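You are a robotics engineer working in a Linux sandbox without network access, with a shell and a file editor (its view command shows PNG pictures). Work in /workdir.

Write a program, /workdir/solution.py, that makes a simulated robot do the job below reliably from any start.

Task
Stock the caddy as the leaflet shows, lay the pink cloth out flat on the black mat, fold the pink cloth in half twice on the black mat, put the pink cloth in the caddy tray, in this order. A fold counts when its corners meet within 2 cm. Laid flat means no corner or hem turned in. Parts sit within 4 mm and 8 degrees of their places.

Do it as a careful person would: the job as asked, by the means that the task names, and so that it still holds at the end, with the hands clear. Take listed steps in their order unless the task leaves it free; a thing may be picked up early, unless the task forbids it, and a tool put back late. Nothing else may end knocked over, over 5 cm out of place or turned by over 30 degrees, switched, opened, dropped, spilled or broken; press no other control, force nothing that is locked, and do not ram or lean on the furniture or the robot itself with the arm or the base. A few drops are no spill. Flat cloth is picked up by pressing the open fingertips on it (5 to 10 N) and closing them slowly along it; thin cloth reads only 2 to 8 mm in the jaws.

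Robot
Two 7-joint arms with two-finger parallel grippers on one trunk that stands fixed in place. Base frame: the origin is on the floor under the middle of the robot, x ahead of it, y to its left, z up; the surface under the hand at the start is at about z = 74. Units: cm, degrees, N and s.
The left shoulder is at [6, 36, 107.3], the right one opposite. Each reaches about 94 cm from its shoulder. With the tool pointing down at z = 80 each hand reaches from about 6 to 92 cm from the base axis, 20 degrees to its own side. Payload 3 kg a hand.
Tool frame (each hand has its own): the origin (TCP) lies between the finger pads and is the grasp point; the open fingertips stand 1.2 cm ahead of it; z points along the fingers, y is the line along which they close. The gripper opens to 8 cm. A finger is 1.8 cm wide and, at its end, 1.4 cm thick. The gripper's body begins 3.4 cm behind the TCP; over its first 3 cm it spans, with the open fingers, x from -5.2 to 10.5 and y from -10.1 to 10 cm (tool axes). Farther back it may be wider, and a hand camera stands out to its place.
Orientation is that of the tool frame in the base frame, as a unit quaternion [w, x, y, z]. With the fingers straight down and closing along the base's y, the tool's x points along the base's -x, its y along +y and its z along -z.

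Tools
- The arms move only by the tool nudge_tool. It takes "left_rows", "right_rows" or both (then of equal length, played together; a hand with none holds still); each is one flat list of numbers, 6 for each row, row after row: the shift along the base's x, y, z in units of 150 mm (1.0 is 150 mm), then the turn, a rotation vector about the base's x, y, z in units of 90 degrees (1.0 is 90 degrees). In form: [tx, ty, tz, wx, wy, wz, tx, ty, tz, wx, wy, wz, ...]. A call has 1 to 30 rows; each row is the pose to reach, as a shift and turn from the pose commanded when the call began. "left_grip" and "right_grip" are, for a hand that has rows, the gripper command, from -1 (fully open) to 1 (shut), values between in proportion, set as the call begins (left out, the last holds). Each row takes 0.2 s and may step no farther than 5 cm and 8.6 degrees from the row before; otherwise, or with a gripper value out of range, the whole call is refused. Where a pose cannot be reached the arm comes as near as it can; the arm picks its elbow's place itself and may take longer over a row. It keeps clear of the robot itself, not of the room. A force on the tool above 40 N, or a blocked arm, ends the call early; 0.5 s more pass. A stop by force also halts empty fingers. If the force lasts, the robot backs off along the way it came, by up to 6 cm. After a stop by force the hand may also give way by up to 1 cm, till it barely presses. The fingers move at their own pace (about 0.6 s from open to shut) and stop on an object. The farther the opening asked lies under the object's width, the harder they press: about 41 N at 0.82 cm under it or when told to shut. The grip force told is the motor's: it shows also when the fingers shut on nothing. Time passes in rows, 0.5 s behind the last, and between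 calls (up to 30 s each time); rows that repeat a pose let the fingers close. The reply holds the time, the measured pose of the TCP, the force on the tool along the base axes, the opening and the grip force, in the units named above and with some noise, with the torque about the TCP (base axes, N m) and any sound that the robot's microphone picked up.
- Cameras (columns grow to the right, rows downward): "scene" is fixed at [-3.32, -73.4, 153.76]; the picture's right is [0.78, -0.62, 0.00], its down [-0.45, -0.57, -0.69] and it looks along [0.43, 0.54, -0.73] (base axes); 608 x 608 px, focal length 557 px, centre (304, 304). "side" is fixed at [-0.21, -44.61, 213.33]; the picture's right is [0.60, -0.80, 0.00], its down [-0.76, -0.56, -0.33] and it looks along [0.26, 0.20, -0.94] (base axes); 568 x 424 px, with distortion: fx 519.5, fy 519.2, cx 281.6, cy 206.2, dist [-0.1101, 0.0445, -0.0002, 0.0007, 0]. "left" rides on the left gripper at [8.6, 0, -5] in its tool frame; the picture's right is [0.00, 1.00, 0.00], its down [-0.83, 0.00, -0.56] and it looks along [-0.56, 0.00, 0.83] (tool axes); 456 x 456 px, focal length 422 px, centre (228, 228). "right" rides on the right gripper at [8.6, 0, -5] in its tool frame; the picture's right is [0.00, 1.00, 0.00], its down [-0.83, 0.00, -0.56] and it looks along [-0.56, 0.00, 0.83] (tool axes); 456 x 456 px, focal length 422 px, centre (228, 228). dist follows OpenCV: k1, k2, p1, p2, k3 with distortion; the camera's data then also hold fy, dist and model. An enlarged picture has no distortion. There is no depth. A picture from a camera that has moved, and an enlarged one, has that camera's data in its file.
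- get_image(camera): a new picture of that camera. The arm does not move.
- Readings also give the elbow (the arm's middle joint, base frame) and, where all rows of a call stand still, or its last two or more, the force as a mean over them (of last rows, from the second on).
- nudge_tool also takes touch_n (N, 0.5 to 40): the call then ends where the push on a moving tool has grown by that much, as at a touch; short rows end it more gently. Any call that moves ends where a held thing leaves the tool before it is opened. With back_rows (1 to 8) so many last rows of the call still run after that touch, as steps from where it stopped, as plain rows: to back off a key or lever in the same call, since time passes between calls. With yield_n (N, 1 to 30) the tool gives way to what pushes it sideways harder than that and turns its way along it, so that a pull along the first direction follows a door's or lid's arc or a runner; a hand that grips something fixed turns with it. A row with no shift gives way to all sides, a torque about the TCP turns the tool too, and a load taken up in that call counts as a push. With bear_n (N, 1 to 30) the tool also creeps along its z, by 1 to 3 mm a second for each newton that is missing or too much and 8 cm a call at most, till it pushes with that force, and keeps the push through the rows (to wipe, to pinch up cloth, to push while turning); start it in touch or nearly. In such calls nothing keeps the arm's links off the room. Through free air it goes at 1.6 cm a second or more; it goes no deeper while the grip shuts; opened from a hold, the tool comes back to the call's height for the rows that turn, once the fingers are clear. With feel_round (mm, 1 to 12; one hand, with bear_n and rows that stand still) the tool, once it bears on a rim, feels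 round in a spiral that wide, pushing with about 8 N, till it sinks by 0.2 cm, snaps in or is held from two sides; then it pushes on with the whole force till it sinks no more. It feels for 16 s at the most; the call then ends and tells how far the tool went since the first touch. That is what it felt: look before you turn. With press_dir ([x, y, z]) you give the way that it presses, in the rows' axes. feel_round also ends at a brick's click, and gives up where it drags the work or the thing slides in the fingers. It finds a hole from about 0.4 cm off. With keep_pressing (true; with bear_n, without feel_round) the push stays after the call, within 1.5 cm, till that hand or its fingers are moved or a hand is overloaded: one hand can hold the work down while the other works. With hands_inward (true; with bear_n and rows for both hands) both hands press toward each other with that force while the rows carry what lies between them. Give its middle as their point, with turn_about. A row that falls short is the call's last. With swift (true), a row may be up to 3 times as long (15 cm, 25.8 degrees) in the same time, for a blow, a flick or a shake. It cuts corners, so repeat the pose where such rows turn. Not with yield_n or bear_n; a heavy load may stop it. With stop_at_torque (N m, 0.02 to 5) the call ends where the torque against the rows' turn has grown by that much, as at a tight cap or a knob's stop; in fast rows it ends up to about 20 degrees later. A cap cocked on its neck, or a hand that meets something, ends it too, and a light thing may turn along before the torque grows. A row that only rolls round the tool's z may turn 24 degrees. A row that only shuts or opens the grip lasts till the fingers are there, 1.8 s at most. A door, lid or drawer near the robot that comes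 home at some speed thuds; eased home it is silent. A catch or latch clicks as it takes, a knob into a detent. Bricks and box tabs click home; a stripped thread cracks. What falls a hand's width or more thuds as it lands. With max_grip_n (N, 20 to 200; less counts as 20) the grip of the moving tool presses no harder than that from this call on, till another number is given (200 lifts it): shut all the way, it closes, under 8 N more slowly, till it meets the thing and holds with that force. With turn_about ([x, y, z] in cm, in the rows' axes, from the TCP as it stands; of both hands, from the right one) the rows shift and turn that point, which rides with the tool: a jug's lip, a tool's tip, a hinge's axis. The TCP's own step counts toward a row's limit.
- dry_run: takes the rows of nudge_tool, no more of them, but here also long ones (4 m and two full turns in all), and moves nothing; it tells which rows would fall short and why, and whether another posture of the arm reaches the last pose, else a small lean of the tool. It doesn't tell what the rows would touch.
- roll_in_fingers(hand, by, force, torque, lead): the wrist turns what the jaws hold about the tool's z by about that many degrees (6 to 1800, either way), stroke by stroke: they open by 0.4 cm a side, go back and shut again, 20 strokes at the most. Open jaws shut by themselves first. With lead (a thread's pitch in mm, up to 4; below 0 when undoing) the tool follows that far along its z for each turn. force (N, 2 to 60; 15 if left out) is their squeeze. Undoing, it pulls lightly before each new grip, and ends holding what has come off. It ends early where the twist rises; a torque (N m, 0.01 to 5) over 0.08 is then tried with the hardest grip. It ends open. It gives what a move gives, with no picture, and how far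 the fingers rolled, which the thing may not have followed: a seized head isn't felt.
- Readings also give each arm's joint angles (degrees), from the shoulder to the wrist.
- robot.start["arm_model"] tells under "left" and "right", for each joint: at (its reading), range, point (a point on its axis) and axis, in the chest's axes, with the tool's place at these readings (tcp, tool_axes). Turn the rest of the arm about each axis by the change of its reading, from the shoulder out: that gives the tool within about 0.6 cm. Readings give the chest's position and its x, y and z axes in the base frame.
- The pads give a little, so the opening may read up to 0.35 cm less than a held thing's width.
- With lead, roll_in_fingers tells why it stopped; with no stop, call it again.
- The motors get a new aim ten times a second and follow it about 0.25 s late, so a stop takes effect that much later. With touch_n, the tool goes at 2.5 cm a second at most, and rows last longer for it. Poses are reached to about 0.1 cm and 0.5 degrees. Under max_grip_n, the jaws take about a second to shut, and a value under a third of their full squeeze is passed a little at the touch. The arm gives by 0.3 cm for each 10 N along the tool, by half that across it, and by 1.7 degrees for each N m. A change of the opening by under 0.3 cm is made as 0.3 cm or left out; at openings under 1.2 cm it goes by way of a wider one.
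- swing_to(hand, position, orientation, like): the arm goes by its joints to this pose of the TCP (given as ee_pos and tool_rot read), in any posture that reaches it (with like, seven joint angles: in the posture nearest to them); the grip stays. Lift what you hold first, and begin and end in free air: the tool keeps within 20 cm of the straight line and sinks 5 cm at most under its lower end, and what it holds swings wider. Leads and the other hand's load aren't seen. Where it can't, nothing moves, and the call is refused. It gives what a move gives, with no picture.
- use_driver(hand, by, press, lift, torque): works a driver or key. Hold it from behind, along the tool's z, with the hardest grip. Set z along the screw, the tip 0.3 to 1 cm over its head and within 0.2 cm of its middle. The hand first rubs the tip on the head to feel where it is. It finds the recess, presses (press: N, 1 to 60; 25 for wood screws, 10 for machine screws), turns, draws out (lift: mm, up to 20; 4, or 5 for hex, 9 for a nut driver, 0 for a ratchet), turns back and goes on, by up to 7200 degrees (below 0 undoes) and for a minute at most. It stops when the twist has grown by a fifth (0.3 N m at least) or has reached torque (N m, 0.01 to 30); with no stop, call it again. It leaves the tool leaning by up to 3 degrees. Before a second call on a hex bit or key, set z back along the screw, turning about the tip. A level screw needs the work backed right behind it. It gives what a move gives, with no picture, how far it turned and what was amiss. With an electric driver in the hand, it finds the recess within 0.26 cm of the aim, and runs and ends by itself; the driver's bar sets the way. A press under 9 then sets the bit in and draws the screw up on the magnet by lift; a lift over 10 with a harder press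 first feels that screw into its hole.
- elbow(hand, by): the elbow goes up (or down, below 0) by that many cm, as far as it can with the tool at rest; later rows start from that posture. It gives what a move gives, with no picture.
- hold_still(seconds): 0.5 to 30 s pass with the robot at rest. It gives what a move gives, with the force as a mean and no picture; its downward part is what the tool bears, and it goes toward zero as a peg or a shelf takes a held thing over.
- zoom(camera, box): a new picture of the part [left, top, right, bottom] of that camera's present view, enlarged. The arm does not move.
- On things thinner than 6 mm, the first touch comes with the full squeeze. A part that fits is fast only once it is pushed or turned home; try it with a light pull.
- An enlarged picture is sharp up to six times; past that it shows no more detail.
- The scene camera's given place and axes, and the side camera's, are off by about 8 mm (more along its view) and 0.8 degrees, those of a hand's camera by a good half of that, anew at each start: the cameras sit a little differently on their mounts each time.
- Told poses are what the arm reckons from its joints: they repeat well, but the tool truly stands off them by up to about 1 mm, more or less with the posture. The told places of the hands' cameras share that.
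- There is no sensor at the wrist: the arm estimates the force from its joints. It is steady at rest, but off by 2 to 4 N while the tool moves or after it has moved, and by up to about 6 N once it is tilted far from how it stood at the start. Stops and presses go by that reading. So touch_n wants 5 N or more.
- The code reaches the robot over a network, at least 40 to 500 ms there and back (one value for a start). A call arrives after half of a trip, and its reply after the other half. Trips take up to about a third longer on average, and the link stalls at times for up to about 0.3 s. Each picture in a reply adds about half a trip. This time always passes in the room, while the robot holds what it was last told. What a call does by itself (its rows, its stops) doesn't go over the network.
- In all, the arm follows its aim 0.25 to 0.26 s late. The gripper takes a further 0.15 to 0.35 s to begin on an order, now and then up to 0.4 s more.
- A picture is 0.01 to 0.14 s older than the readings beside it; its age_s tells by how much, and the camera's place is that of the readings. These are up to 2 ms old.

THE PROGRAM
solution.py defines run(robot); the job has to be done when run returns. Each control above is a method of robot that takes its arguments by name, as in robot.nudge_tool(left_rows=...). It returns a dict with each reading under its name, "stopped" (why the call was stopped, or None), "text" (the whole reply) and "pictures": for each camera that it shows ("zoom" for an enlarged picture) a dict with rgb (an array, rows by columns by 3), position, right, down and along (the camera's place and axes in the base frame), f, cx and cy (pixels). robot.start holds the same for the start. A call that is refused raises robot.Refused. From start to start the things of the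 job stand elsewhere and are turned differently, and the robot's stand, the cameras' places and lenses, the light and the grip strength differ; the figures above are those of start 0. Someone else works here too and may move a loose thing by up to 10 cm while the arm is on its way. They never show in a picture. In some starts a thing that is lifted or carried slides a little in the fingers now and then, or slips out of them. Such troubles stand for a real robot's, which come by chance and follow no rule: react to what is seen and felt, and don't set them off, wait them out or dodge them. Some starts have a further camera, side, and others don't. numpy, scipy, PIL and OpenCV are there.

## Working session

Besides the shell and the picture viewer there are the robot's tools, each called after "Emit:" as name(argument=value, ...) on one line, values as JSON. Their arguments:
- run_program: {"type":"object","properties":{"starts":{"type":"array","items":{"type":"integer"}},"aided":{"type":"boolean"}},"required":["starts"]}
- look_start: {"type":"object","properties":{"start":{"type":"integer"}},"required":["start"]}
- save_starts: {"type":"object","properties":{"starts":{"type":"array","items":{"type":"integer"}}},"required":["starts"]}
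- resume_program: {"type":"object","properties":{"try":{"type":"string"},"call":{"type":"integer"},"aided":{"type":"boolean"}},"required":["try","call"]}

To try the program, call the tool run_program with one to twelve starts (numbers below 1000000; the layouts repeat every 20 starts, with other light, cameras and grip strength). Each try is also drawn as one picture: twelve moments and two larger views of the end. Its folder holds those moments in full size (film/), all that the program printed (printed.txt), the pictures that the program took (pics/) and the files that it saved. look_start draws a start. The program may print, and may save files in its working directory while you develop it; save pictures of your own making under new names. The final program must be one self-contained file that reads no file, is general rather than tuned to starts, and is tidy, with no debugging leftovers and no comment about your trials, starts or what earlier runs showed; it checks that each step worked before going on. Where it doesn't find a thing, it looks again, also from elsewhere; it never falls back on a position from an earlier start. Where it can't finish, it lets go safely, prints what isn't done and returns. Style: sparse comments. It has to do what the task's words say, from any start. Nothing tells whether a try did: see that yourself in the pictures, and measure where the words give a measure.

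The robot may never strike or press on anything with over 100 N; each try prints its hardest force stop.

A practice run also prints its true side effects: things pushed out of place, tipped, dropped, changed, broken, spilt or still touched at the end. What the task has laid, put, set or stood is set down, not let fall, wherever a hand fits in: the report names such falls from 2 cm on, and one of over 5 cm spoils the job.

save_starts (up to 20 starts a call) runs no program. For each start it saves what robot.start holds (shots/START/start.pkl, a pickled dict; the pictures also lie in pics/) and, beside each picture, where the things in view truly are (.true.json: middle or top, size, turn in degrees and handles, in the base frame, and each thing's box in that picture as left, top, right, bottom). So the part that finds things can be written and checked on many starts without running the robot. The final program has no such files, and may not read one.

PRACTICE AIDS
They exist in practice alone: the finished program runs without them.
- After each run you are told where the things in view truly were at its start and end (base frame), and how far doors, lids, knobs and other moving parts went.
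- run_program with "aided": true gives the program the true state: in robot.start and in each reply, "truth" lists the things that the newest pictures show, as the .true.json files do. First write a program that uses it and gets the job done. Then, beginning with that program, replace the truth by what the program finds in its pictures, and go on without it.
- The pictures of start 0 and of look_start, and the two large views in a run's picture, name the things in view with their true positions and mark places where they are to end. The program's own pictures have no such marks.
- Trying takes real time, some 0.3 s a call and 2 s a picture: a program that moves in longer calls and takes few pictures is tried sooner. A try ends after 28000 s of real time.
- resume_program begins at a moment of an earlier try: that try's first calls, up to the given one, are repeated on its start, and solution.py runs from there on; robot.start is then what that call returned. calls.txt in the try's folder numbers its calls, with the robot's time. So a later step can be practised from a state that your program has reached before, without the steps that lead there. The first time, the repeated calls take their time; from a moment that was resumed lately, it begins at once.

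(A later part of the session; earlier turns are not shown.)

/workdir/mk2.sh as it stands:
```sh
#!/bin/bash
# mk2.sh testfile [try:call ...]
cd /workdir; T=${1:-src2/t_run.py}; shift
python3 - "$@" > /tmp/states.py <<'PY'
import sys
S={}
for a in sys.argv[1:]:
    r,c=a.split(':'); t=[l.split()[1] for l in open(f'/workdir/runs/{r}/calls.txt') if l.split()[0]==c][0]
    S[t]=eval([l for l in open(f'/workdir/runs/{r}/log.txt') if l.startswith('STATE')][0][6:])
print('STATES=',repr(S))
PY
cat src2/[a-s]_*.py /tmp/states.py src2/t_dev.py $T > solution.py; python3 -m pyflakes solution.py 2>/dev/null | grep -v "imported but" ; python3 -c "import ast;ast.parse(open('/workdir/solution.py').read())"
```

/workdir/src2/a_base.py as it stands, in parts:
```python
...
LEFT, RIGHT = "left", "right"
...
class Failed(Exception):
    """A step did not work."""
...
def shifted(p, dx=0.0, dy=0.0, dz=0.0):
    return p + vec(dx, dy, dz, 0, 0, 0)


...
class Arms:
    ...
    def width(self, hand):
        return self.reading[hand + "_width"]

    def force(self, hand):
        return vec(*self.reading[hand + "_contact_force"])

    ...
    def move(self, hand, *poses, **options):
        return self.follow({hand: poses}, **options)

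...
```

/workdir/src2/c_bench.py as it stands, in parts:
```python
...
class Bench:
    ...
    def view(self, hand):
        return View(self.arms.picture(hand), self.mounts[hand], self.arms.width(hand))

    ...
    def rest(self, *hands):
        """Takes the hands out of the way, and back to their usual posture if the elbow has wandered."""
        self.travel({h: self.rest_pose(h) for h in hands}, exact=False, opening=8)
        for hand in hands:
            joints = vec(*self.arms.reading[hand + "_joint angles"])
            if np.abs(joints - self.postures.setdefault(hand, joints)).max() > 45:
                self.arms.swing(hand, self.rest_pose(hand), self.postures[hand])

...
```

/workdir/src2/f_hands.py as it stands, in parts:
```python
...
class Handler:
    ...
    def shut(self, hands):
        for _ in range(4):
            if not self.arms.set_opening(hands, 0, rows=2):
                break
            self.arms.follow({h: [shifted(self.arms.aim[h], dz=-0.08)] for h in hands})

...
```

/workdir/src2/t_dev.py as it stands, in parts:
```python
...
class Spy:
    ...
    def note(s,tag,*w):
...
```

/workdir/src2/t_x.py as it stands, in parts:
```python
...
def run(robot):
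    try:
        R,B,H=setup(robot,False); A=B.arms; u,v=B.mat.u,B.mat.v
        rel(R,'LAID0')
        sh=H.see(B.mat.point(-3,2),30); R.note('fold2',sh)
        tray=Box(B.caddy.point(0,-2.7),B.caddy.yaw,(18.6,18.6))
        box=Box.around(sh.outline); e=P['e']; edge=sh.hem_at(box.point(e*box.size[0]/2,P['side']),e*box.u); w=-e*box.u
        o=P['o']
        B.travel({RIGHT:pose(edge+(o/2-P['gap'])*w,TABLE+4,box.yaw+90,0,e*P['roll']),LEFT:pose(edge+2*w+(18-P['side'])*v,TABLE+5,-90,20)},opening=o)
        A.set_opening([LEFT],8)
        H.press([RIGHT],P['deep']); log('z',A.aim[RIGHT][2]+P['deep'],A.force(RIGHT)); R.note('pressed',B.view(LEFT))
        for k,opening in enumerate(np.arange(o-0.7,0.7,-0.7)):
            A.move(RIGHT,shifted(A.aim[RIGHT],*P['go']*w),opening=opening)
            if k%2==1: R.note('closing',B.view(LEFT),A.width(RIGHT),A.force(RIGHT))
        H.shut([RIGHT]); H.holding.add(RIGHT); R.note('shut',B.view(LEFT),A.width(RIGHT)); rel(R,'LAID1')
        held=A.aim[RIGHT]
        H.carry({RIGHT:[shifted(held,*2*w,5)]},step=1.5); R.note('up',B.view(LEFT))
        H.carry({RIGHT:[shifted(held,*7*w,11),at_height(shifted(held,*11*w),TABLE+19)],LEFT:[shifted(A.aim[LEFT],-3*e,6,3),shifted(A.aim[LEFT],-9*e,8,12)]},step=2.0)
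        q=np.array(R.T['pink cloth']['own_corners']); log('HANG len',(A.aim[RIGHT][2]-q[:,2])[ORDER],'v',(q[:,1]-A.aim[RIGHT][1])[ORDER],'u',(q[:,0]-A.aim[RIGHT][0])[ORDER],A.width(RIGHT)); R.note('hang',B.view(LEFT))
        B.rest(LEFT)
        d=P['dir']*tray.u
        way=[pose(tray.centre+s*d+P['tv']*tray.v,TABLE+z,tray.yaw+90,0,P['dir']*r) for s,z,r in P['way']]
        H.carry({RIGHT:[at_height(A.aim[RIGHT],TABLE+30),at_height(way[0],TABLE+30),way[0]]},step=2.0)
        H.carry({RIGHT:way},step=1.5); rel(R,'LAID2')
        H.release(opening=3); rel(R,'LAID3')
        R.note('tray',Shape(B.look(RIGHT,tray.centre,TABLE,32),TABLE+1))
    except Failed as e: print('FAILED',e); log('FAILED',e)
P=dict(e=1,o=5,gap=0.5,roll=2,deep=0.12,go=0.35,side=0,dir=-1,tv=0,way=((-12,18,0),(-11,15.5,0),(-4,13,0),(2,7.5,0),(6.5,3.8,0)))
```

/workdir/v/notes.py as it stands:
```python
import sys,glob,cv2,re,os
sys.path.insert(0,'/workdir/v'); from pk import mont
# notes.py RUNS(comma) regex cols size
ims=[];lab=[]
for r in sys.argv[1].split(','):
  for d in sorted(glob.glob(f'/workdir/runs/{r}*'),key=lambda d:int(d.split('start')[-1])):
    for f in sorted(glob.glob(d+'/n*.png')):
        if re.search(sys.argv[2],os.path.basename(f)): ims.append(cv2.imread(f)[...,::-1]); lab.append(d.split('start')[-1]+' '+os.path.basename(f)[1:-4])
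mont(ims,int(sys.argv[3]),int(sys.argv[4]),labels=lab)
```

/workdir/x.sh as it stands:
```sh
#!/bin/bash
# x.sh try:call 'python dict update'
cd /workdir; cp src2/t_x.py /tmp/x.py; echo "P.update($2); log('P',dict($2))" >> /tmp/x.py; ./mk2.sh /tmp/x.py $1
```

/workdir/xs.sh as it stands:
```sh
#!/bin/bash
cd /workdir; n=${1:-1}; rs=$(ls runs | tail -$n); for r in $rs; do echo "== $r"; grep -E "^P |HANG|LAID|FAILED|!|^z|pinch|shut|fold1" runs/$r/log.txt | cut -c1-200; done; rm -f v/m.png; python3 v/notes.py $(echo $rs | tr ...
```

Emit:
resume_program(try="065_start9", call=156, aided=true)

```text
start 9: the program ran to its end; ended at 434 s after 27 calls; force stops 0; side effects: none; picture: runs/071_start9/film.png
truly, at the start (base frame, cm): spray bottle middle [45.2, -51.1, 79.7], turned 44.0 degrees; glue stick middle [40.4, -20.5, 78.6], turned -13.0 degrees; oil dropper middle [38.7, -30.4, 78.4], turned -101.0 degrees; tube of nozzle needles middle [36.0, -20.5, 78.3], turned -120.0 degrees; pink cloth middle [58.5, 40.2, 76.4], its own corners [[49.0, 34.3, 74.1], [60.3, 38.2, 74.1], [64.1, 51.3, 74.1], [58.3, 34.5, 74.8]], 19% lying open; black mat top [53.2, 7.0, 74.3], turned -90.0 degrees; caddy tray top [54.7, -29.5, 74.7], turned -90.0 degrees; cleaning caddy middle [54.7, -26.8, 75.6], turned -90.0 degrees
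truly, at the end (base frame, cm): spray bottle middle [45.2, -51.1, 79.7], turned 44.0 degrees; glue stick middle [42.8, -24.9, 75.4], turned -173.0 degrees; oil dropper middle [37.9, -36.3, 75.0], turned 157.0 degrees; tube of nozzle needles middle [36.0, -20.5, 78.3], turned -120.0 degrees; pink cloth middle [51.1, -30.0, 75.8], its own corners [[45.0, -21.0, 77.4], [43.2, -21.2, 76.8], [63.6, -23.5, 76.5], [63.6, -24.7, 74.8]], 42% lying open; black mat top [53.2, 7.0, 74.3], turned -90.0 degrees; caddy tray top [54.8, -29.5, 74.7], turned -90.0 degrees; cleaning caddy middle [54.8, -26.8, 75.6], turned -90.0 degrees
```

```bash
cd /workdir && ./x.sh 065_start9:156 "e=-1,dir=-1,o=5,roll=9,side=1"
```

```text
(no output)
```

Emit:
resume_program(try="065_start9", call=156, aided=true)

```text
start 9: the program ran to its end; ended at 438 s after 30 calls; force stops 0; side effects: none; picture: runs/072_start9/film.png
truly, at the start (base frame, cm): spray bottle middle [45.2, -51.1, 79.7], turned 44.0 degrees; glue stick middle [40.4, -20.5, 78.6], turned -13.0 degrees; oil dropper middle [38.7, -30.4, 78.4], turned -101.0 degrees; tube of nozzle needles middle [36.0, -20.5, 78.3], turned -120.0 degrees; pink cloth middle [58.5, 40.2, 76.4], its own corners [[49.0, 34.3, 74.1], [60.3, 38.2, 74.1], [64.1, 51.3, 74.1], [58.3, 34.5, 74.8]], 19% lying open; black mat top [53.2, 7.0, 74.3], turned -90.0 degrees; caddy tray top [54.7, -29.5, 74.7], turned -90.0 degrees; cleaning caddy middle [54.7, -26.8, 75.6], turned -90.0 degrees
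truly, at the end (base frame, cm): spray bottle middle [45.2, -51.1, 79.7], turned 44.0 degrees; glue stick middle [40.4, -20.5, 78.6], turned -13.0 degrees; oil dropper middle [38.7, -30.4, 78.4], turned -101.0 degrees; tube of nozzle needles middle [36.0, -20.5, 78.3], turned -120.0 degrees; pink cloth middle [53.0, -30.4, 75.4], its own corners [[61.0, -24.8, 74.9], [59.9, -24.3, 74.8], [59.2, -23.2, 76.5], [60.1, -25.7, 75.1]], 25% lying open; black mat top [53.2, 7.0, 74.3], turned -90.0 degrees; caddy tray top [54.7, -29.5, 74.7], turned -90.0 degrees; cleaning caddy middle [54.7, -26.8, 75.6], turned -90.0 degrees
```

```bash
cd /workdir && ./xs.sh 2 "pressed|closing|shut|up|hang|tray" 4 400
```

```text
== 071_start9
P {'dir': 1, 'o': 4, 'roll': 6, 'side': 1}
LAID0 [[-0.4 -0.4  0.3  0.6] [ 0.2  0.1 -0.3  0.1] [-0.4 -0.3 -0.3  1.2]] (0.25, 76.0, [0.8, 1.9])
z 75.82 [0.2 0.9 4. ]
[15] 403 shut 0.7 | ([[56.2, 15.0, 74.7], [56.1, 15.5, 74.6], [55.9, 14.9, 77.3], [56.5, 14.4, 74.6]], 0.24, 77.3, [0.7, 2.8])
LAID1 [[-0.1  0.   0.3 -0.3] [ 0.6  0.1 -0.5 -0. ] [-0.7 -0.6 -0.7  2. ]] (0.24, 77.3, [0.7, 2.8])
HANG len [18.1 18.   2.  -0.6] v [6.1 5.8 4.5 5.9] u [12.4 12.4  1.5  0.6] 0.67
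LAID2 [[-10.1  -8.3   9.8   8.7] [  1.6   1.7  -2.3  -1.1] [ -0.5   0.1  -1.1   1.7]] (0.4, 79.0, [3.2, 20.3])
LAID3 [[-10.6  -8.9   9.8   9.8] [  1.4   1.6  -2.1  -0.9] [  0.4   1.   -1.6   0.1]] (0.42, 78.9, [2.1, 20.8])
== 072_start9
P {'e': -1, 'dir': -1, 'o': 5, 'roll': 9, 'side': 1}
LAID0 [[-0.4 -0.4  0.3  0.6] [ 0.2  0.1 -0.3  0.1] [-0.4 -0.3 -0.3  1.2]] (0.25, 76.0, [0.8, 1.9])
z 76.1 [ 0.4 -0.7  3.2]
[18] 406 shut 0.4 | ([[56.5, 15.3, 74.5], [56.2, 15.5, 74.4], [57.4, 15.4, 75.7], [57.0, 15.0, 74.4]], 0.21, 77.5, [0.6, 1.8])
LAID1 [[-0.6 -0.3  0.2  0.6] [ 0.2  0.  -0.3  0.1] [-0.3 -0.2 -0.3  1. ]] (0.21, 77.5, [0.6, 1.8])
HANG len [13.9 14.5 13.5 12.3] v [4.7 4.7 3.5 6.6] u [-1.8 -0.8 -0.3  2.1] 0.32
LAID2 [[-0.2  0.9  0.1 -0.9] [ 0.2 -0.3 -1.2  1.3] [-0.5 -0.4 -0.2  1.2]] (0.22, 79.1, [1.2, 3.0])
LAID3 [[-0.2  0.9  0.  -0.9] [ 0.2 -0.3 -1.2  1.3] [-0.5 -0.4 -0.2  1.2]] (0.25, 78.3, [1.3, 3.0])
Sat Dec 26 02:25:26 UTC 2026
```

View /workdir/v/m.png

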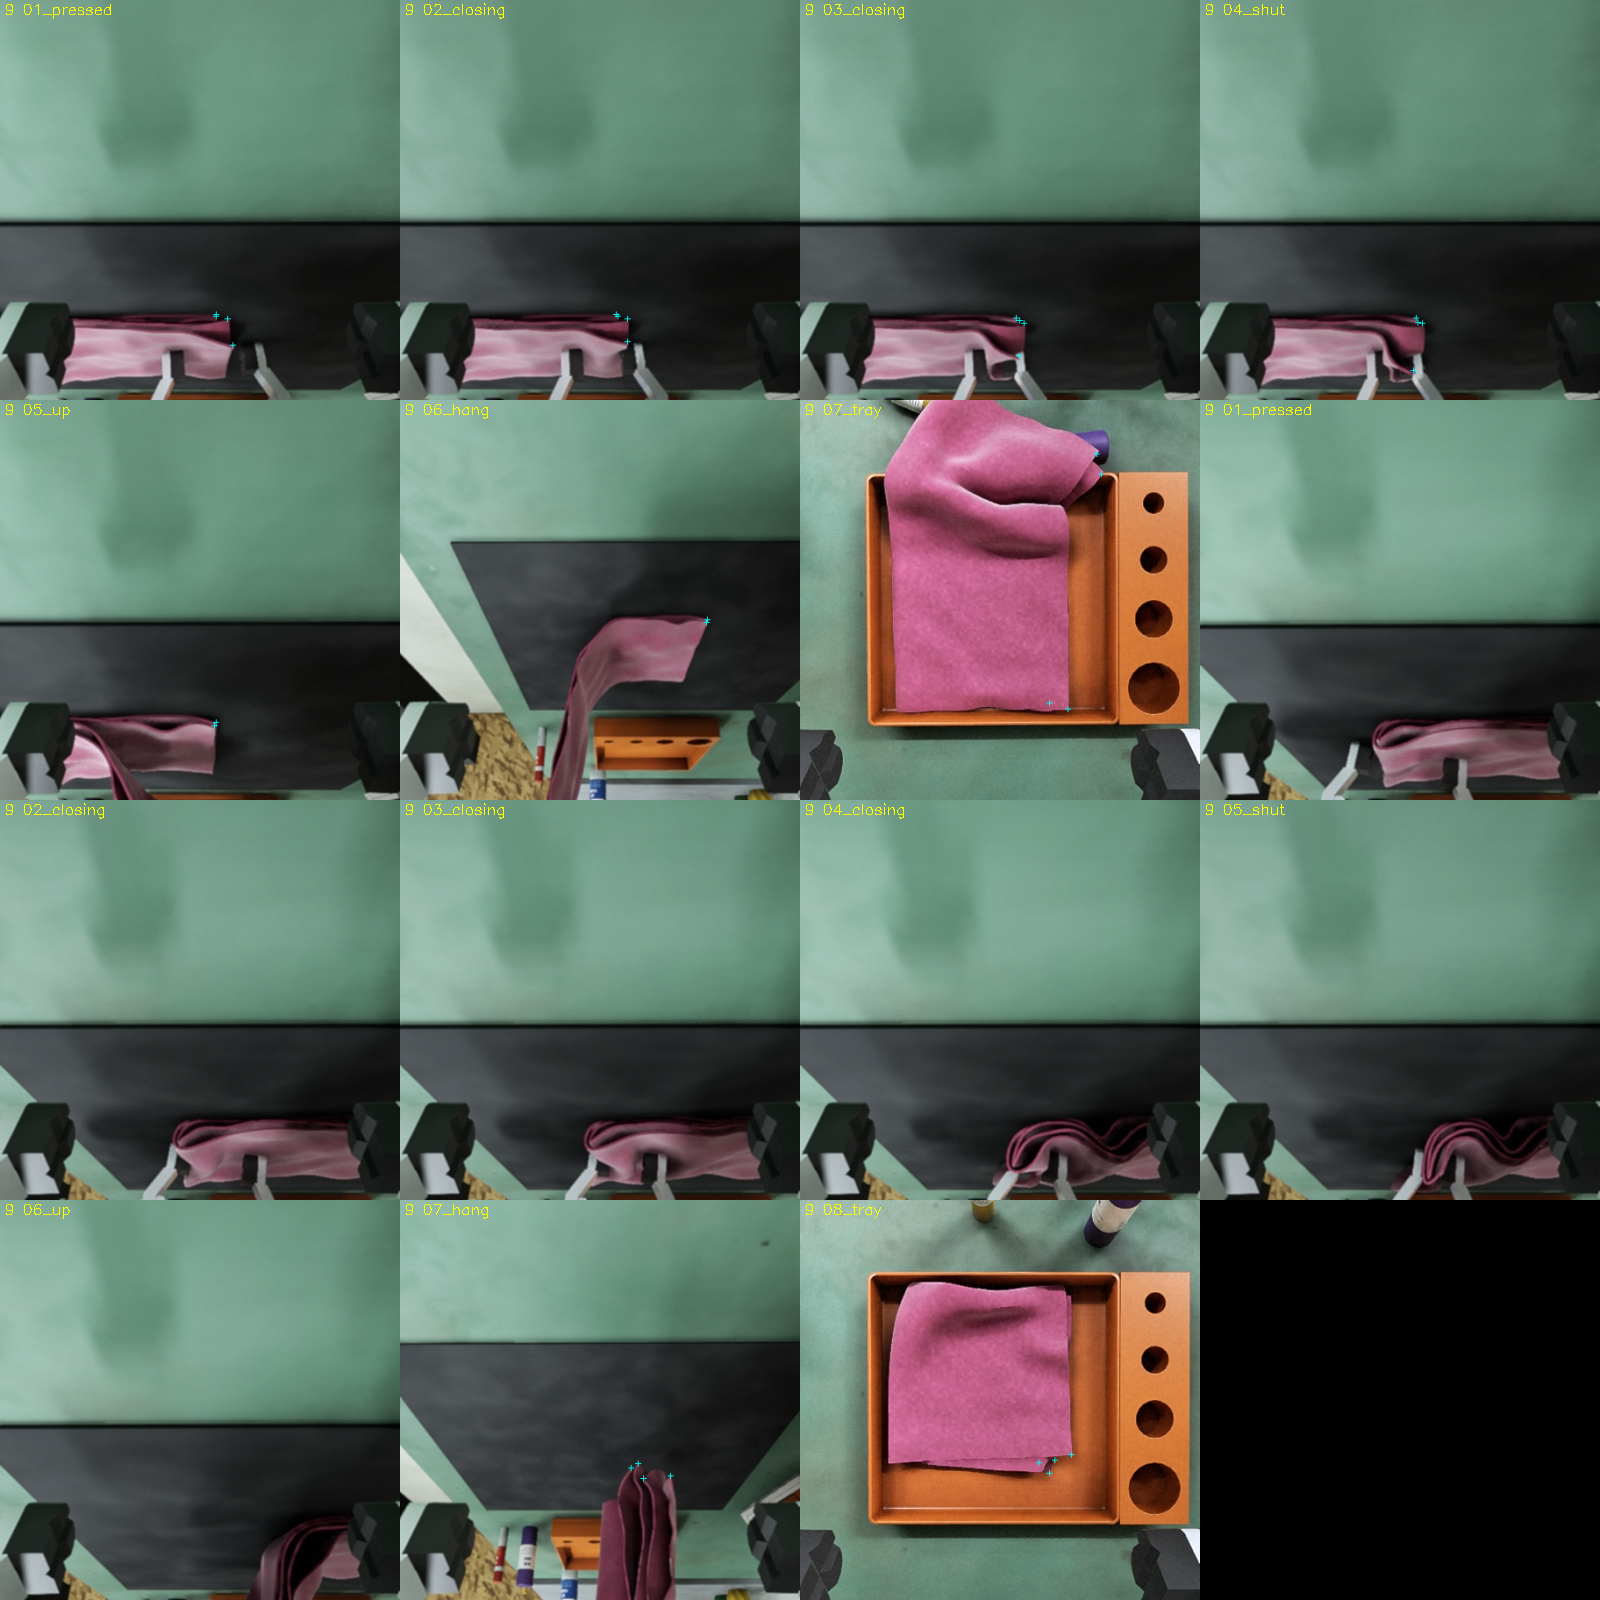

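```bash
cd /workdir && python3 - <<'E'
p='/workdir/src2/t_x.py'; s=open(p).read()
old=s[s.index("        for k,opening in enumerate"):s.index("        H.shut([RIGHT])")]
new='''        base=A.aim[RIGHT].copy(); low=lambda o,r: 1.2*np.cos(np.radians(r))+(o/2+1.4)*np.sin(np.radians(r))
        for k,opening in enumerate(np.arange(o-0.7,0.7,-0.7)):
            r=min(P['roll']*(o+1.4)/(opening+1.4),P['rmax']) if P['rmax'] else P['roll']
            p=shifted(base,*P['go']*(k+1)*w,low(opening,r)-low(o,P['roll']) if P['rmax'] else 0); p[5]=e*r
            A.move(RIGHT,p,opening=opening)
            if k%3==1: R.note('closing',B.view(LEFT),A.width(RIGHT),A.force(RIGHT))
'''
s=s.replace(old,new).replace("P=dict(","P=dict(rmax=0,pitch=0,")
s=s.replace("tray.yaw+90,0,P['dir']*r)","tray.yaw+90,P['pitch'],P['dir']*r)")
s=s.replace("        B.rest(LEFT)\n","        B.rest(LEFT)\n        if np.ptp(q[:,2])>6: raise Failed('missed')\n")
open(p,'w').write(s)
E
./x.sh 065_start9:156 "e=-1,dir=-1,o=4.5,roll=4,side=5,tv=4.5,rmax=8"
```

```text
(no output)
```

Emit:
resume_program(try="065_start9", call=156, aided=true)

```text
start 9: the program ran to its end; ended at 437 s after 28 calls; force stops 0; side effects: none; picture: runs/073_start9/film.png
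truly, at the start (base frame, cm): spray bottle middle [45.2, -51.1, 79.7], turned 44.0 degrees; glue stick middle [40.4, -20.5, 78.6], turned -13.0 degrees; oil dropper middle [38.7, -30.4, 78.4], turned -101.0 degrees; tube of nozzle needles middle [36.0, -20.5, 78.3], turned -120.0 degrees; pink cloth middle [58.5, 40.2, 76.4], its own corners [[49.0, 34.3, 74.1], [60.3, 38.2, 74.1], [64.1, 51.3, 74.1], [58.3, 34.5, 74.8]], 19% lying open; black mat top [53.2, 7.0, 74.3], turned -90.0 degrees; caddy tray top [54.7, -29.5, 74.7], turned -90.0 degrees; cleaning caddy middle [54.7, -26.8, 75.6], turned -90.0 degrees
truly, at the end (base frame, cm): spray bottle middle [45.2, -51.1, 79.7], turned 44.0 degrees; glue stick middle [40.4, -20.5, 78.6], turned -13.0 degrees; oil dropper middle [38.7, -30.4, 78.4], turned -101.0 degrees; tube of nozzle needles middle [36.0, -20.5, 78.3], turned -120.0 degrees; pink cloth middle [53.6, -28.2, 75.2], its own corners [[58.2, -20.2, 75.9], [57.7, -20.1, 75.7], [57.9, -20.0, 77.7], [58.0, -21.3, 75.4]], 26% lying open; black mat top [53.2, 7.0, 74.3], turned -90.0 degrees; caddy tray top [54.7, -29.5, 74.7], turned -90.0 degrees; cleaning caddy middle [54.7, -26.8, 75.6], turned -90.0 degrees
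```

```bash
cd /workdir && ./x.sh 065_start9:156 "e=1,dir=1,o=6.5,roll=4,side=1,rmax=8,way=((-12,16,0),(-10,13,0),(-4,10.5,0),(1,6.5,0),(3.5,3.8,0))"
```

```text
(no output)
```

Emit:
resume_program(try="065_start9", call=156, aided=true)

```text
start 9: the program ran to its end; ended at 441 s after 32 calls; force stops 0; side effects: none; picture: runs/074_start9/film.png
truly, at the start (base frame, cm): spray bottle middle [45.2, -51.1, 79.7], turned 44.0 degrees; glue stick middle [40.4, -20.5, 78.6], turned -13.0 degrees; oil dropper middle [38.7, -30.4, 78.4], turned -101.0 degrees; tube of nozzle needles middle [36.0, -20.5, 78.3], turned -120.0 degrees; pink cloth middle [58.5, 40.2, 76.4], its own corners [[49.0, 34.3, 74.1], [60.3, 38.2, 74.1], [64.1, 51.3, 74.1], [58.3, 34.5, 74.8]], 19% lying open; black mat top [53.2, 7.0, 74.3], turned -90.0 degrees; caddy tray top [54.7, -29.5, 74.7], turned -90.0 degrees; cleaning caddy middle [54.7, -26.8, 75.6], turned -90.0 degrees
truly, at the end (base frame, cm): spray bottle middle [45.2, -51.1, 79.7], turned 44.0 degrees; glue stick middle [40.4, -20.5, 78.6], turned -13.0 degrees; oil dropper middle [38.7, -30.4, 78.4], turned -101.0 degrees; tube of nozzle needles middle [36.0, -20.5, 78.3], turned -120.0 degrees; pink cloth middle [55.5, -30.3, 75.2], its own corners [[61.9, -23.7, 75.0], [61.8, -23.5, 75.0], [63.0, -23.5, 75.3], [63.0, -23.5, 74.8]], 25% lying open; black mat top [53.2, 7.0, 74.3], turned -90.0 degrees; caddy tray top [54.7, -29.5, 74.7], turned -90.0 degrees; cleaning caddy middle [54.7, -26.8, 75.6], turned -90.0 degrees
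```

```bash
cd /workdir && ./xs.sh 2 "pressed|closing|shut|up|hang|tray" 4 400
```

```text
== 073_start9
P {'e': -1, 'dir': -1, 'o': 4.5, 'roll': 4, 'side': 5, 'tv': 4.5, 'rmax': 8}
LAID0 [[-0.4 -0.4  0.3  0.6] [ 0.2  0.1 -0.3  0.1] [-0.4 -0.3 -0.3  1.2]] (0.25, 76.0, [0.8, 1.9])
z 75.81 [-0.7 -0.2  4. ]
[16] 405 shut 0.55 | ([[56.8, 15.1, 74.4], [56.2, 15.5, 74.4], [55.3, 17.1, 75.0], [57.3, 14.6, 74.4]], 0.24, 77.2, [0.7, 3.3])
LAID1 [[-0.2  0.4  0.9 -1.1] [-0.1 -0.5 -1.   1.5] [-0.2 -0.2 -0.2  0.4]] (0.24, 77.2, [0.7, 3.3])
HANG len [12.5 12.8 12.2 11.3] v [3.  2.9 1.7 4.8] u [-1.6 -1.3 -0.5  0.3] 0.53
LAID2 [[-0.2  0.3  0.1 -0.1] [ 0.3  0.2 -0.8  0.4] [-0.4 -0.3 -0.8  1.5]] (0.23, 79.1, [1.1, 2.6])
LAID3 [[-0.2  0.2  0.  -0.1] [ 0.3  0.2 -0.9  0.4] [-0.5 -0.3 -0.8  1.5]] (0.26, 77.7, [1.2, 2.6])
== 074_start9
P {'e': 1, 'dir': 1, 'o': 6.5, 'roll': 4, 'side': 1, 'rmax': 8, 'way': ((-12, 16, 0), (-10, 13, 0), (-4, 10.5, 0), (1, 6.5, 0), (3.5, 3.8, 0))}
LAID0 [[-0.4 -0.4  0.3  0.6] [ 0.2  0.1 -0.3  0.1] [-0.4 -0.3 -0.3  1.2]] (0.25, 76.0, [0.8, 1.9])
z 75.8 [-0.4  0.1  2.1]
[20] 409 shut 0.84 | ([[53.2, 15.0, 75.6], [53.6, 15.0, 75.2], [53.4, 15.1, 76.2], [53.6, 15.1, 75.5]], 0.2, 77.2, [0.4, 1.0])
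LAID1 [[ 0.1 -0.2  0.1 -0.1] [-0.1 -0.1  0.   0. ] [-0.4 -0.  -0.1  0.6]] (0.2, 77.2, [0.4, 1.0])
HANG len [1.1 0.7 0.6 0. ] v [5.7 5.6 5.9 5.9] u [1.1 0.7 0.8 0.7] 0.78
LAID2 [[ 0.4 -0.1 -0.  -0.2] [-0.1 -0.1  0.2  0.1] [-0.5 -0.1  0.   0.5]] (0.2, 79.1, [0.5, 1.2])
LAID3 [[-0.6 -0.5  0.6  0.6] [ 0.1 -0.1  0.1  0.1] [-0.  -0.  -0.2  0.3]] (0.25, 76.4, [0.5, 1.2])
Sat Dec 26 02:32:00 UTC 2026
```

View /workdir/v/m.png

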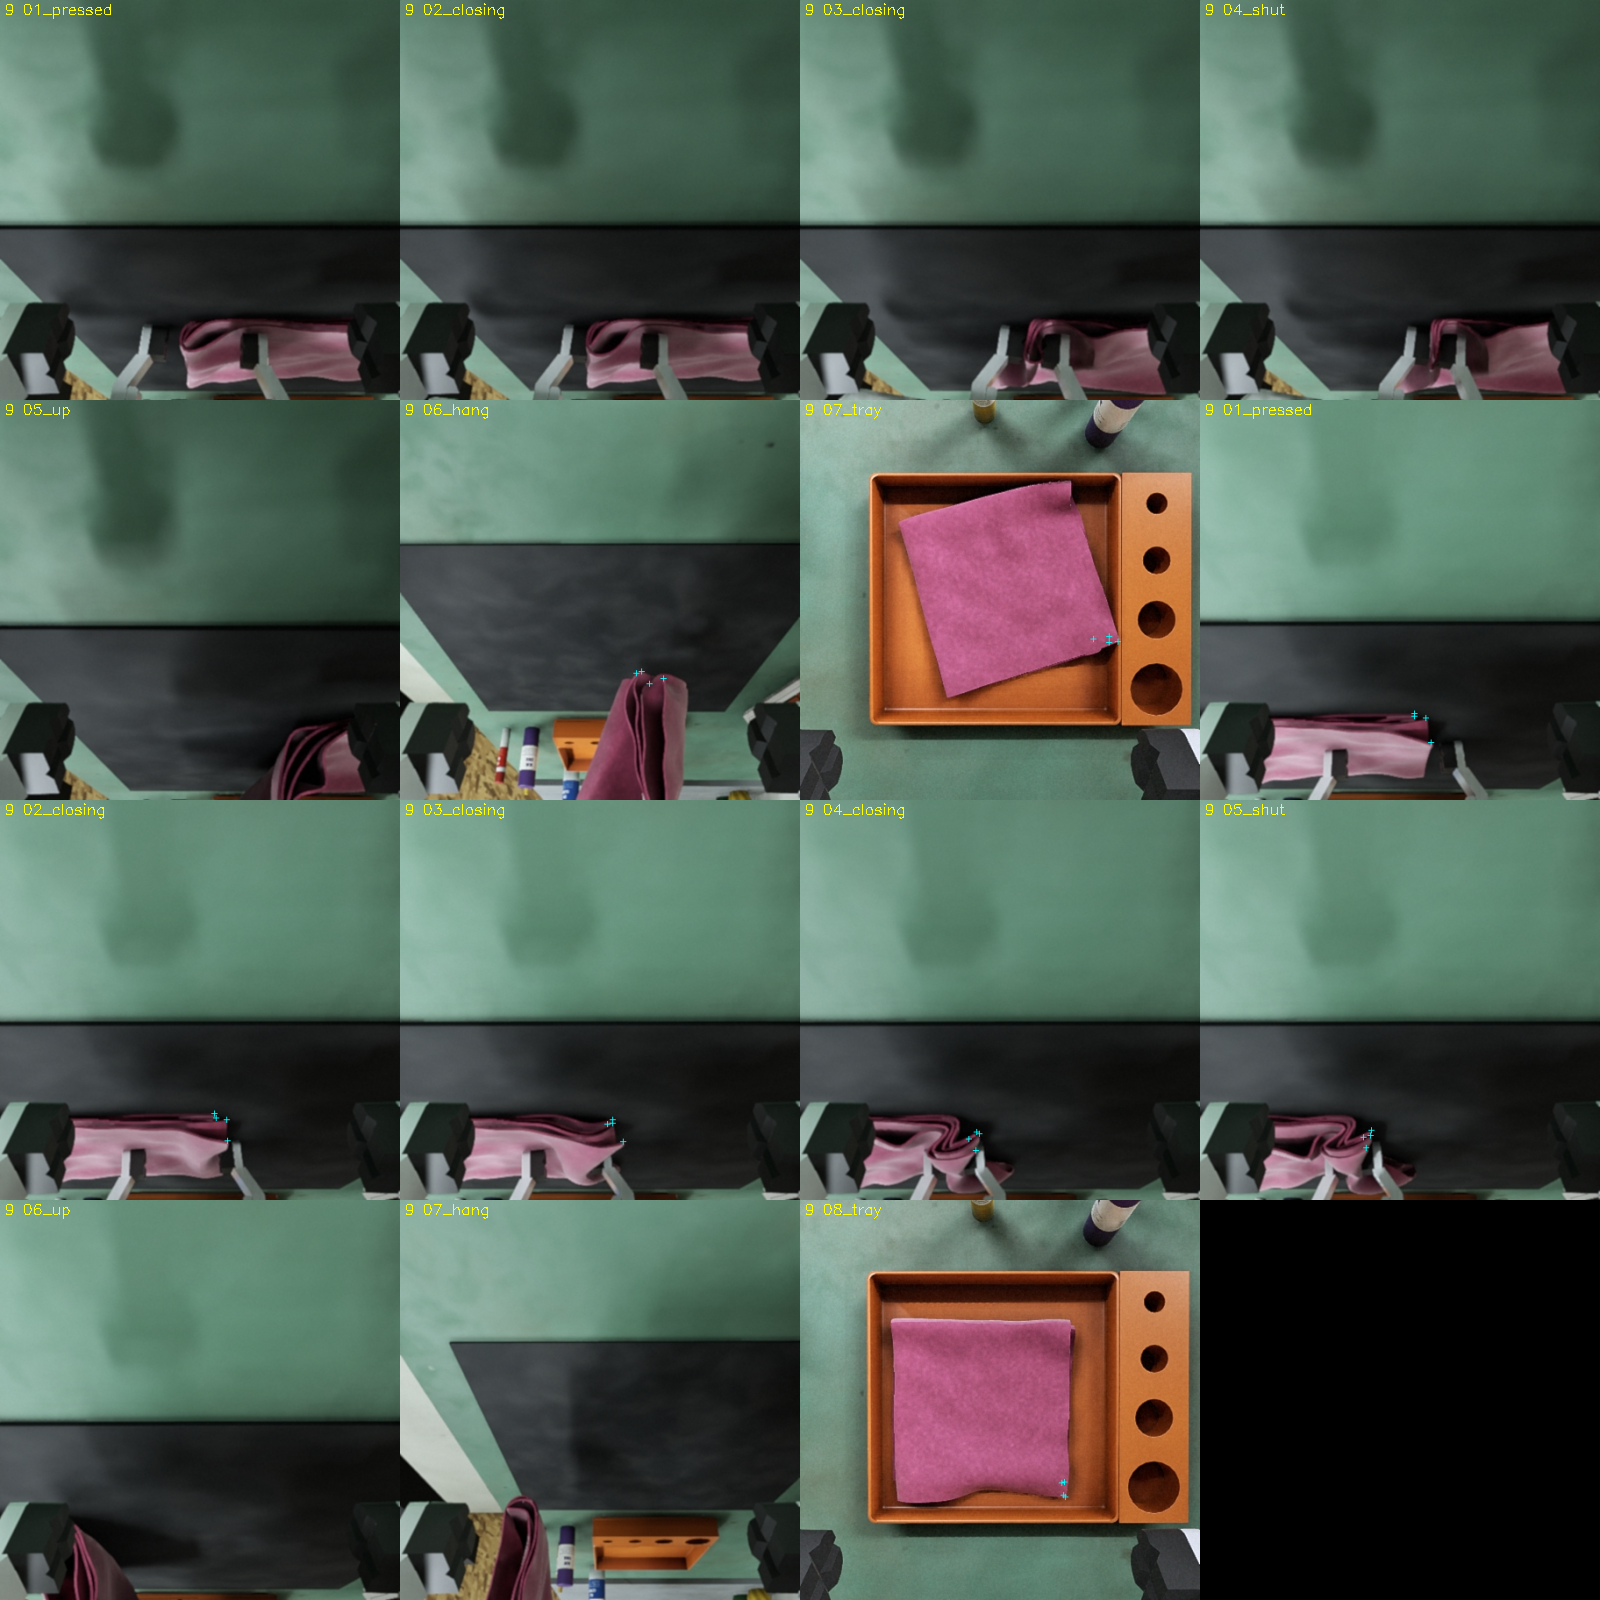

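```bash
cd /workdir && cp src2/t_x.py src2/t_x_stow.py
for s in 13 14; do echo "== $s"; sed -E 's/\| \(\[\[.*\]\], /| /' runs/063_start$s/log.txt | tail -n +3 | grep -v "pinch" | cut -c1-420; done; echo; grep -n "swing" runs/063_start13/calls.txt
```

```text
== 13
[26] 36 pile area 0.254 | 0.26, 79.4, [11.5, 24.8])
[38] 69 kite area 0.268 [ 50.6 -14.2] 35.63 | 0.36, 78.2, [16.7, 39.5])
[45] 93 diagonal 37.0 | 0.12, 103.9, [26.6, 44.1])
[51] 106 triangle area 0.292 [43.7  2.4] | 0.46, 78.0, [26.4, 41.1])
[59] 123 edge 22.19 | 0.14, 110.4, [23.2, 37.6])
[66] 137 toward area 0.792 [[ 35.7 -21.6] [ 61.6 -14.7] [ 62.6   8.1] [ 33.4   6.5]] | 0.82, 77.2, [24.6, 40.1])
[74] 157 edge 20.62 | 0.08, 107.1, [23.7, 37.9])
[81] 173 away area 0.817 [[ 44.4 -27.6] [ 70.3 -24.3] [ 70.2   3.3] [ 44.2   2.2]] [26.1 27.6 26.1 29.8] [0.8 2.9 0.8 0. ] | 0.82, 77.6, [24.6, 39.0])
[89] 193 drawn area 0.950 [[-16.5 -12.9] [ 13.1 -10. ] [ 13.1  17.8] [-16.6  16.7]] [29.7 27.8 29.8 29.6] [0.6 0.1 0.3 0. ] | 0.96, 76.7, [28.0, 42.1])
   ! 204.9 stopped in row 1 (right hand): the force on the tool passed its limit at 40
[99] 214 edge 28.0 | 0.06, 107.2, [23.6, 38.1])
[106] 230 toward area 0.865 [[ 35.5 -22.2] [ 61.1 -18.9] [ 61.8   8.2] [ 34.6   7.7]] | 0.88, 76.8, [26.0, 39.2])
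[114] 253 edge 24.06 | 0.1, 107.5, [23.1, 36.6])
   ! limit 262.3 right [-127.0, -49.0, 145.0, 112.0, 62.0, 18.0, -117.0] [68.0, -21.0, 77.0, 90.0, 0.0, -18.0]
[121] 270 away area 0.863 [[ 45.7 -25.8] [ 71.5 -24. ] [ 70.3   5.3] [ 43.7   4.1]] [25.9 29.3 26.7 29.9] [0.4 1.  0.  0.4] | 0.87, 77.3, [25.6, 38.8])
[129] 289 drawn area 0.974 [[-16.4 -13.2] [ 13.1 -11.9] [ 12.8  17.4] [-17.   16.7]] [29.5 29.4 29.8 29.9] [0.2 1.  0.2 0.1] | 1.0, 75.8, [28.2, 41.7])
[137] 304 brushed area 0.986 [[-16.2 -13.1] [ 13.7 -12.3] [ 12.7  17.4] [-17.   16.7]] [29.9 29.8 29.7 29.8] [0.2 0.3 0.1 0.2] | 1.0, 75.8, [29.1, 41.6])
   ! reach 312.4 {'left': ([38.0, -11.0, 77.0, 2.0, 15.0, 0.0], [38.0, -9.0, 91.0, 1.0, 14.0, 0.0], 47, [-45.1, -59.6, 98.5, 126.7, 63.7, 52.8, 18.8]), 'right': ([65.0, -10.0, 77.0, 2.0, 0.0, 0.0], [65.0, -10.0, 91.0, 2.0, -0.0, -0.0], 56, [-107.6, -43.8, 122.9, 103.3, 43.1, 58.3, -4.0])}
FAILED the hand did not get to its place: out of reach
== 14
[26] 35 pile area 0.275 | 0.27, 80.2, [10.9, 24.2])
[38] 66 kite area 0.184 [62. -6.] 28.37 | 0.33, 79.3, [13.5, 32.0])
   ! limit 93.2 left [53.0, 30.0, -4.0, 61.0, 2.0, 81.0, 119.0] [53.0, -20.0, 119.0, 70.0, -4.0, -7.0]
[52] 105 kite area 0.274 [ 47.9 -14.8] 36.16 | 0.4, 78.9, [17.2, 39.5])
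[59] 126 diagonal 37.0 | 0.1, 104.3, [25.3, 43.7])
[65] 139 triangle area 0.297 [51.2  2.4] | 0.47, 78.4, [26.9, 42.2])
[79] 166 edge 21.16 | 0.16, 110.7, [25.6, 37.1])
[86] 181 toward area 0.805 [[ 43.7 -15.3] [ 72.5 -15. ] [ 72.4  13.3] [ 46.4  11.4]] | 0.82, 77.3, [26.4, 40.5])
[94] 201 edge 25.3 | 0.08, 107.0, [23.8, 37.8])
[101] 216 away area 0.867 [[ 52.7 -18. ] [ 79.7 -18.5] [ 81.5  10. ] [ 54.7  11.4]] [27.  28.5 26.8 29.5] [0.2 0.  0.5 0.1] | 0.88, 77.2, [25.9, 39.0])
[109] 236 drawn area 0.960 [[-16.7 -12.6] [ 12.7 -11.4] [ 12.8  17.7] [-16.7  16.8]] [29.5 29.2 29.5 29.4] [0.2 0.  0.5 0. ] | 1.0, 75.0, [29.1, 41.8])
[123] 267 edge 27.11 | 0.07, 107.1, [23.4, 37.7])
[130] 285 toward area 0.844 [[ 45.8 -18.2] [ 72.5 -16.1] [ 70.6  13.1] [ 46.   11.5]] | 0.87, 77.1, [27.6, 40.0])
[138] 305 edge 26.85 | 0.09, 107.1, [23.7, 36.0])
[145] 321 away area 0.852 [[ 52.  -17. ] [ 80.3 -18. ] [ 81.2  10.6] [ 56.7  11.9]] [28.3 28.6 24.5 29.4] [1.1 0.1 0.  0.2] | 0.87, 77.3, [25.6, 39.4])
[154] 342 drawn area 0.951 [[-16.5 -12.3] [ 12.7 -11.2] [ 12.   18.5] [-17.3  16.4]] [29.2 29.7 29.4 28.7] [0.2 0.1 0.5 0.2] | 0.98, 75.4, [29.2, 41.7])
[162] 363 edge 26.67 | 0.07, 107.1, [23.4, 37.7])
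[169] 378 toward area 0.858 [[ 46.3 -18.1] [ 72.5 -15.9] [ 70.5  13.2] [ 45.9  12.6]] | 0.88, 77.3, [26.1, 39.1])
[177] 402 edge 26.98 | 0.07, 107.1, [23.6, 37.5])
[184] 420 away area 0.882 [[ 52.6 -17.4] [ 80.4 -18.4] [ 81.1  10.4] [ 54.6  11.9]] [27.8 28.8 26.5 29.4] [0.4 0.1 0.  0.3] | 0.91, 75.9, [25.6, 38.7])
[192] 440 drawn area 0.966 [[-16.6 -12.5] [ 12.9 -11.6] [ 12.5  17.7] [-17.1  16.9]] [29.5 29.4 29.6 29.4] [0.2 0.  0.1 0.5] | 1.0, 75.0, [29.3, 41.9])
   ! limit 465.1 left [54.0, 30.0, -6.0, 62.0, 3.0, 80.0, 119.0] [53.0, -20.0, 119.0, 70.0, -4.0, -7.0]
[204] 477 kite area 0.295 [ 50.1 -15.7] 36.87 | 0.42, 78.0, [13.8, 40.4])
[211] 497 diagonal 37.0 | 0.11, 103.6, [27.2, 43.4])
[217] 510 triangle area 0.274 [51.5  3.3] | 0.45, 78.2, [27.6, 42.2])
[225] 529 edge 22.17 | 0.14, 110.6, [24.9, 38.0])
[232] 543 toward area 0.797 [[ 44.6 -15.5] [ 70.4 -13.6] [ 73.2  13.1] [ 45.   11.7]] | 0.81, 77.0, [26.5, 40.7])
[240] 567 edge 22.78 | 0.11, 107.7, [23.6, 37.5])
[247] 584 away area 0.797 [[ 56.8 -22. ] [ 82.6 -15.5] [ 80.4   9.5] [ 53.4   5.9]] [26.6 25.2 27.2 28.1] [0.3 0.  0.  0.1] | 0.81, 77.7, [24.7, 40.0])
[255] 608 edge 25.95 | 0.12, 107.1, [22.7, 37.6])
[262] 623 toward area 0.790 [[ 45.4 -17.5] [ 70.9 -15.3] [ 70.7  12.9] [ 46.1  12. ]] | 0.81, 77.4, [25.2, 40.0])
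[270] 644 edge 24.79 | 0.08, 107.2, [22.0, 37.3])
[277] 661 away area 0.827 [[ 54.8 -16.5] [ 80.6 -18.4] [ 81.9  10. ] [ 54.2  10.2]] [25.9 28.4 27.7 26.7] [0.8 0.  0.3 0.4] | 0.83, 77.4, [26.6, 39.1])
[285] 681 edge 24.66 | 0.08, 107.0, [23.5, 36.6])
[292] 697 toward area 0.854 [[ 45.4 -18. ] [ 70.7 -19. ] [ 72.3   9.9] [ 45.3  11.6]] | 0.88, 76.1, [25.8, 38.9])
[300] 718 edge 26.97 | 0.06, 107.1, [23.4, 37.5])
[307] 736 away area 0.897 [[ 52.8 -18.1] [ 80.2 -18.9] [ 80.6  10.6] [ 53.   10.9]] [27.3 29.5 27.6 29. ] [0.3 0.1 0.  0.3] | 0.93, 77.3, [26.1, 38.9])
[315] 754 drawn area 0.942 [[-15.6 -12.2] [ 13.5 -11.4] [ 12.7  18.3] [-15.8  16.4]] [29.1 29.7 28.5 28.6] [0.  0.3 0.4 0. ] | 0.98, 75.8, [29.3, 41.6])
[323] 771 drawn area 0.936 [[-16.1 -12.2] [ 13.  -11.6] [ 12.5  18.2] [-15.7  16.4]] [29.1 29.8 28.3 28.5] [0.  0.3 0.3 0.1] | 0.96, 75.8, [29.2, 41.7])
   ! limit 799.1 left [53.0, 30.0, -5.0, 61.0, 3.0, 81.0, 119.0] [53.0, -20.0, 119.0, 70.0, -4.0, -7.0]
[335] 810 kite area 0.263 [ 46.  -14.8] 36.49 | 0.4, 78.7, [15.4, 40.4])
   ! 821.0 stopped in row 1 (right hand): the force on the tool passed its limit at 40
[344] 832 diagonal 37.0 | 0.13, 104.8, [25.4, 43.4])
[350] 846 triangle area 0.246 [52.2  2.7] | 0.46, 79.4, [25.5, 40.6])
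[358] 870 edge 22.05 | 0.12, 111.2, [27.7, 37.4])
[365] 885 toward area 0.878 [[ 45.  -16. ] [ 71.9 -15.8] [ 73.   12.4] [ 44.5  12.1]] | 0.9, 77.2, [27.4, 39.5])
[373] 910 edge 25.91 | 0.07, 107.1, [24.0, 38.0])
[380] 927 away area 0.887 [[ 52.9 -19.2] [ 80.  -18.9] [ 80.3  10.4] [ 53.2  10.1]] [27.1 29.4 27.1 29.3] [0.2 0.  0.  0. ] | 0.9, 77.3, [26.3, 39.6])
[388] 947 drawn area 0.959 [[-16.4 -12.7] [ 12.9 -12. ] [ 12.8  17.5] [-16.5  16.5]] [29.4 29.5 29.3 29.2] [0.  1.  0.2 0. ] | 1.0, 75.7, [29.2, 41.8])
[396] 964 brushed area 0.966 [[-16.4 -12.6] [ 13.1 -12.3] [ 12.8  17.4] [-16.6  16.5]] [29.5 29.8 29.4 29.1] [0.  1.  0.2 0. ] | 1.0, 75.2, [28.5, 41.8])
[404] 986 edge 26.92 | 0.06, 107.1, [20.8, 36.2])
[411] 1002 toward area 0.837 [[ 45.7 -17.6] [ 70.9 -16.9] [ 70.8  12.2] [ 46.   12.7]] | 0.86, 76.1, [22.4, 37.2])
[425] 1033 edge 26.86 | 0.06, 107.2, [23.6, 37.4])
[432] 1050 away area 0.889 [[ 52.8 -18.6] [ 79.6 -18.6] [ 80.2  10.7] [ 52.9  11. ]] [26.8 29.3 27.4 29.6] [0.4 0.  0.  0.4] | 0.91, 77.2, [26.8, 39.6])
[440] 1070 drawn area 0.958 [[-16.4 -12.7] [ 12.9 -11.9] [ 12.5  17.5] [-16.7  16.6]] [29.3 29.4 29.2 29.3] [0.1 0.  0.1 0. ] | 0.99, 75.3, [29.2, 41.7])
[448] 1093 edge 26.67 | 0.08, 107.1, [23.7, 37.7])
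[455] 1108 toward area 0.864 [[ 45.3 -17.4] [ 70.9 -18.2] [ 72.4  11.2] [ 45.8  12.5]] | 0.88, 77.2, [26.5, 39.7])
[463] 1129 edge 27.2 | 0.07, 107.1, [23.6, 38.1])
[470] 1145 away area 0.899 [[ 52.7 -18.4] [ 80.  -18.5] [ 80.7  11.1] [ 53.3  11. ]] [27.3 29.5 27.4 29.4] [0.2 0.  0.1 0.2] | 0.9, 77.3, [26.6, 39.9])
[478] 1164 drawn area 0.965 [[-16.6 -12.6] [ 12.8 -12. ] [ 12.7  17.6] [-16.8  16.6]] [29.4 29.6 29.6 29.2] [0.  0.  0.3 0. ] | 1.0, 75.0, [29.3, 41.9])
FAILED the cloth does not lie flat
```

```bash
cd /workdir && for s in 0 1 2 3 5 6 9 11 12 16; do echo "== $s $(grep -oE '^\[[0-9]+\] [0-9]+ [a-zA-Z]+( area [0-9.]+)?' runs/063_start$s/log.txt | awk '{printf "%s%s ", $3, ($5?"("$5")":"")}' | sed 's/fold.*//')"; grep FAILED runs/063_start$s/log.txt | cut -c1-100; done; rm -f v/m.png; python3 v/notes.py 063_start6 "beak|inside|fold1" 3 500
```

```text
== 0 pile(0.248) kite(0.353) diagonal triangle(0.326) edge toward(0.917) edge away(0.866) drawn(0.975) 
== 1 pile(0.212) kite(0.227) diagonal triangle(0.294) edge toward(0.692) edge away(0.776) edge toward(0.831) edge away(0.869) drawn(0.971) 
== 2 pile(0.189) kite(0.179) kite(0.287) diagonal triangle(0.291) edge toward(0.836) edge away(0.862) edge toward(0.857) edge away(0.861) drawn(0.976) 
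== 3 pile(0.192) kite(0.261) diagonal triangle(0.297) edge toward(0.804) edge away(0.893) drawn(0.987) 
== 5 pile(0.165) kite(0.229) diagonal triangle(0.271) edge toward(0.756) edge away(0.856) drawn(0.964) edge toward(0.864) edge away(0.879) drawn(0.969) edge toward(0.889) edge away(0.878) drawn(0.973) 
== 6 pile(0.191) kite(0.315) diagonal triangle(0.309) edge toward(0.723) edge away(0.777) edge toward(0.838) edge away(0.869) drawn(0.980) 
FAILED the cloth slipped out of the fingers
== 9 pile(0.175) kite(0.301) diagonal triangle(0.337) edge toward(0.732) edge toward(0.838) edge away(0.900) drawn(0.987) brushed(0.994) 
== 11 pile(0.183) kite(0.251) diagonal triangle(0.275) edge toward(0.803) edge away(0.908) drawn(0.969) brushed(0.977) 
== 12 pile(0.204) kite(0.181) diagonal triangle(0.311) edge toward(0.803) edge away(0.866) drawn(0.967) edge toward(0.855) edge away(0.888) drawn(0.974) 
== 16 pile(0.182) kite(0.238) diagonal triangle(0.252) edge toward(0.803) edge away(0.851) drawn(0.959) edge toward(0.863) edge away(0.883) drawn(0.983) 
```

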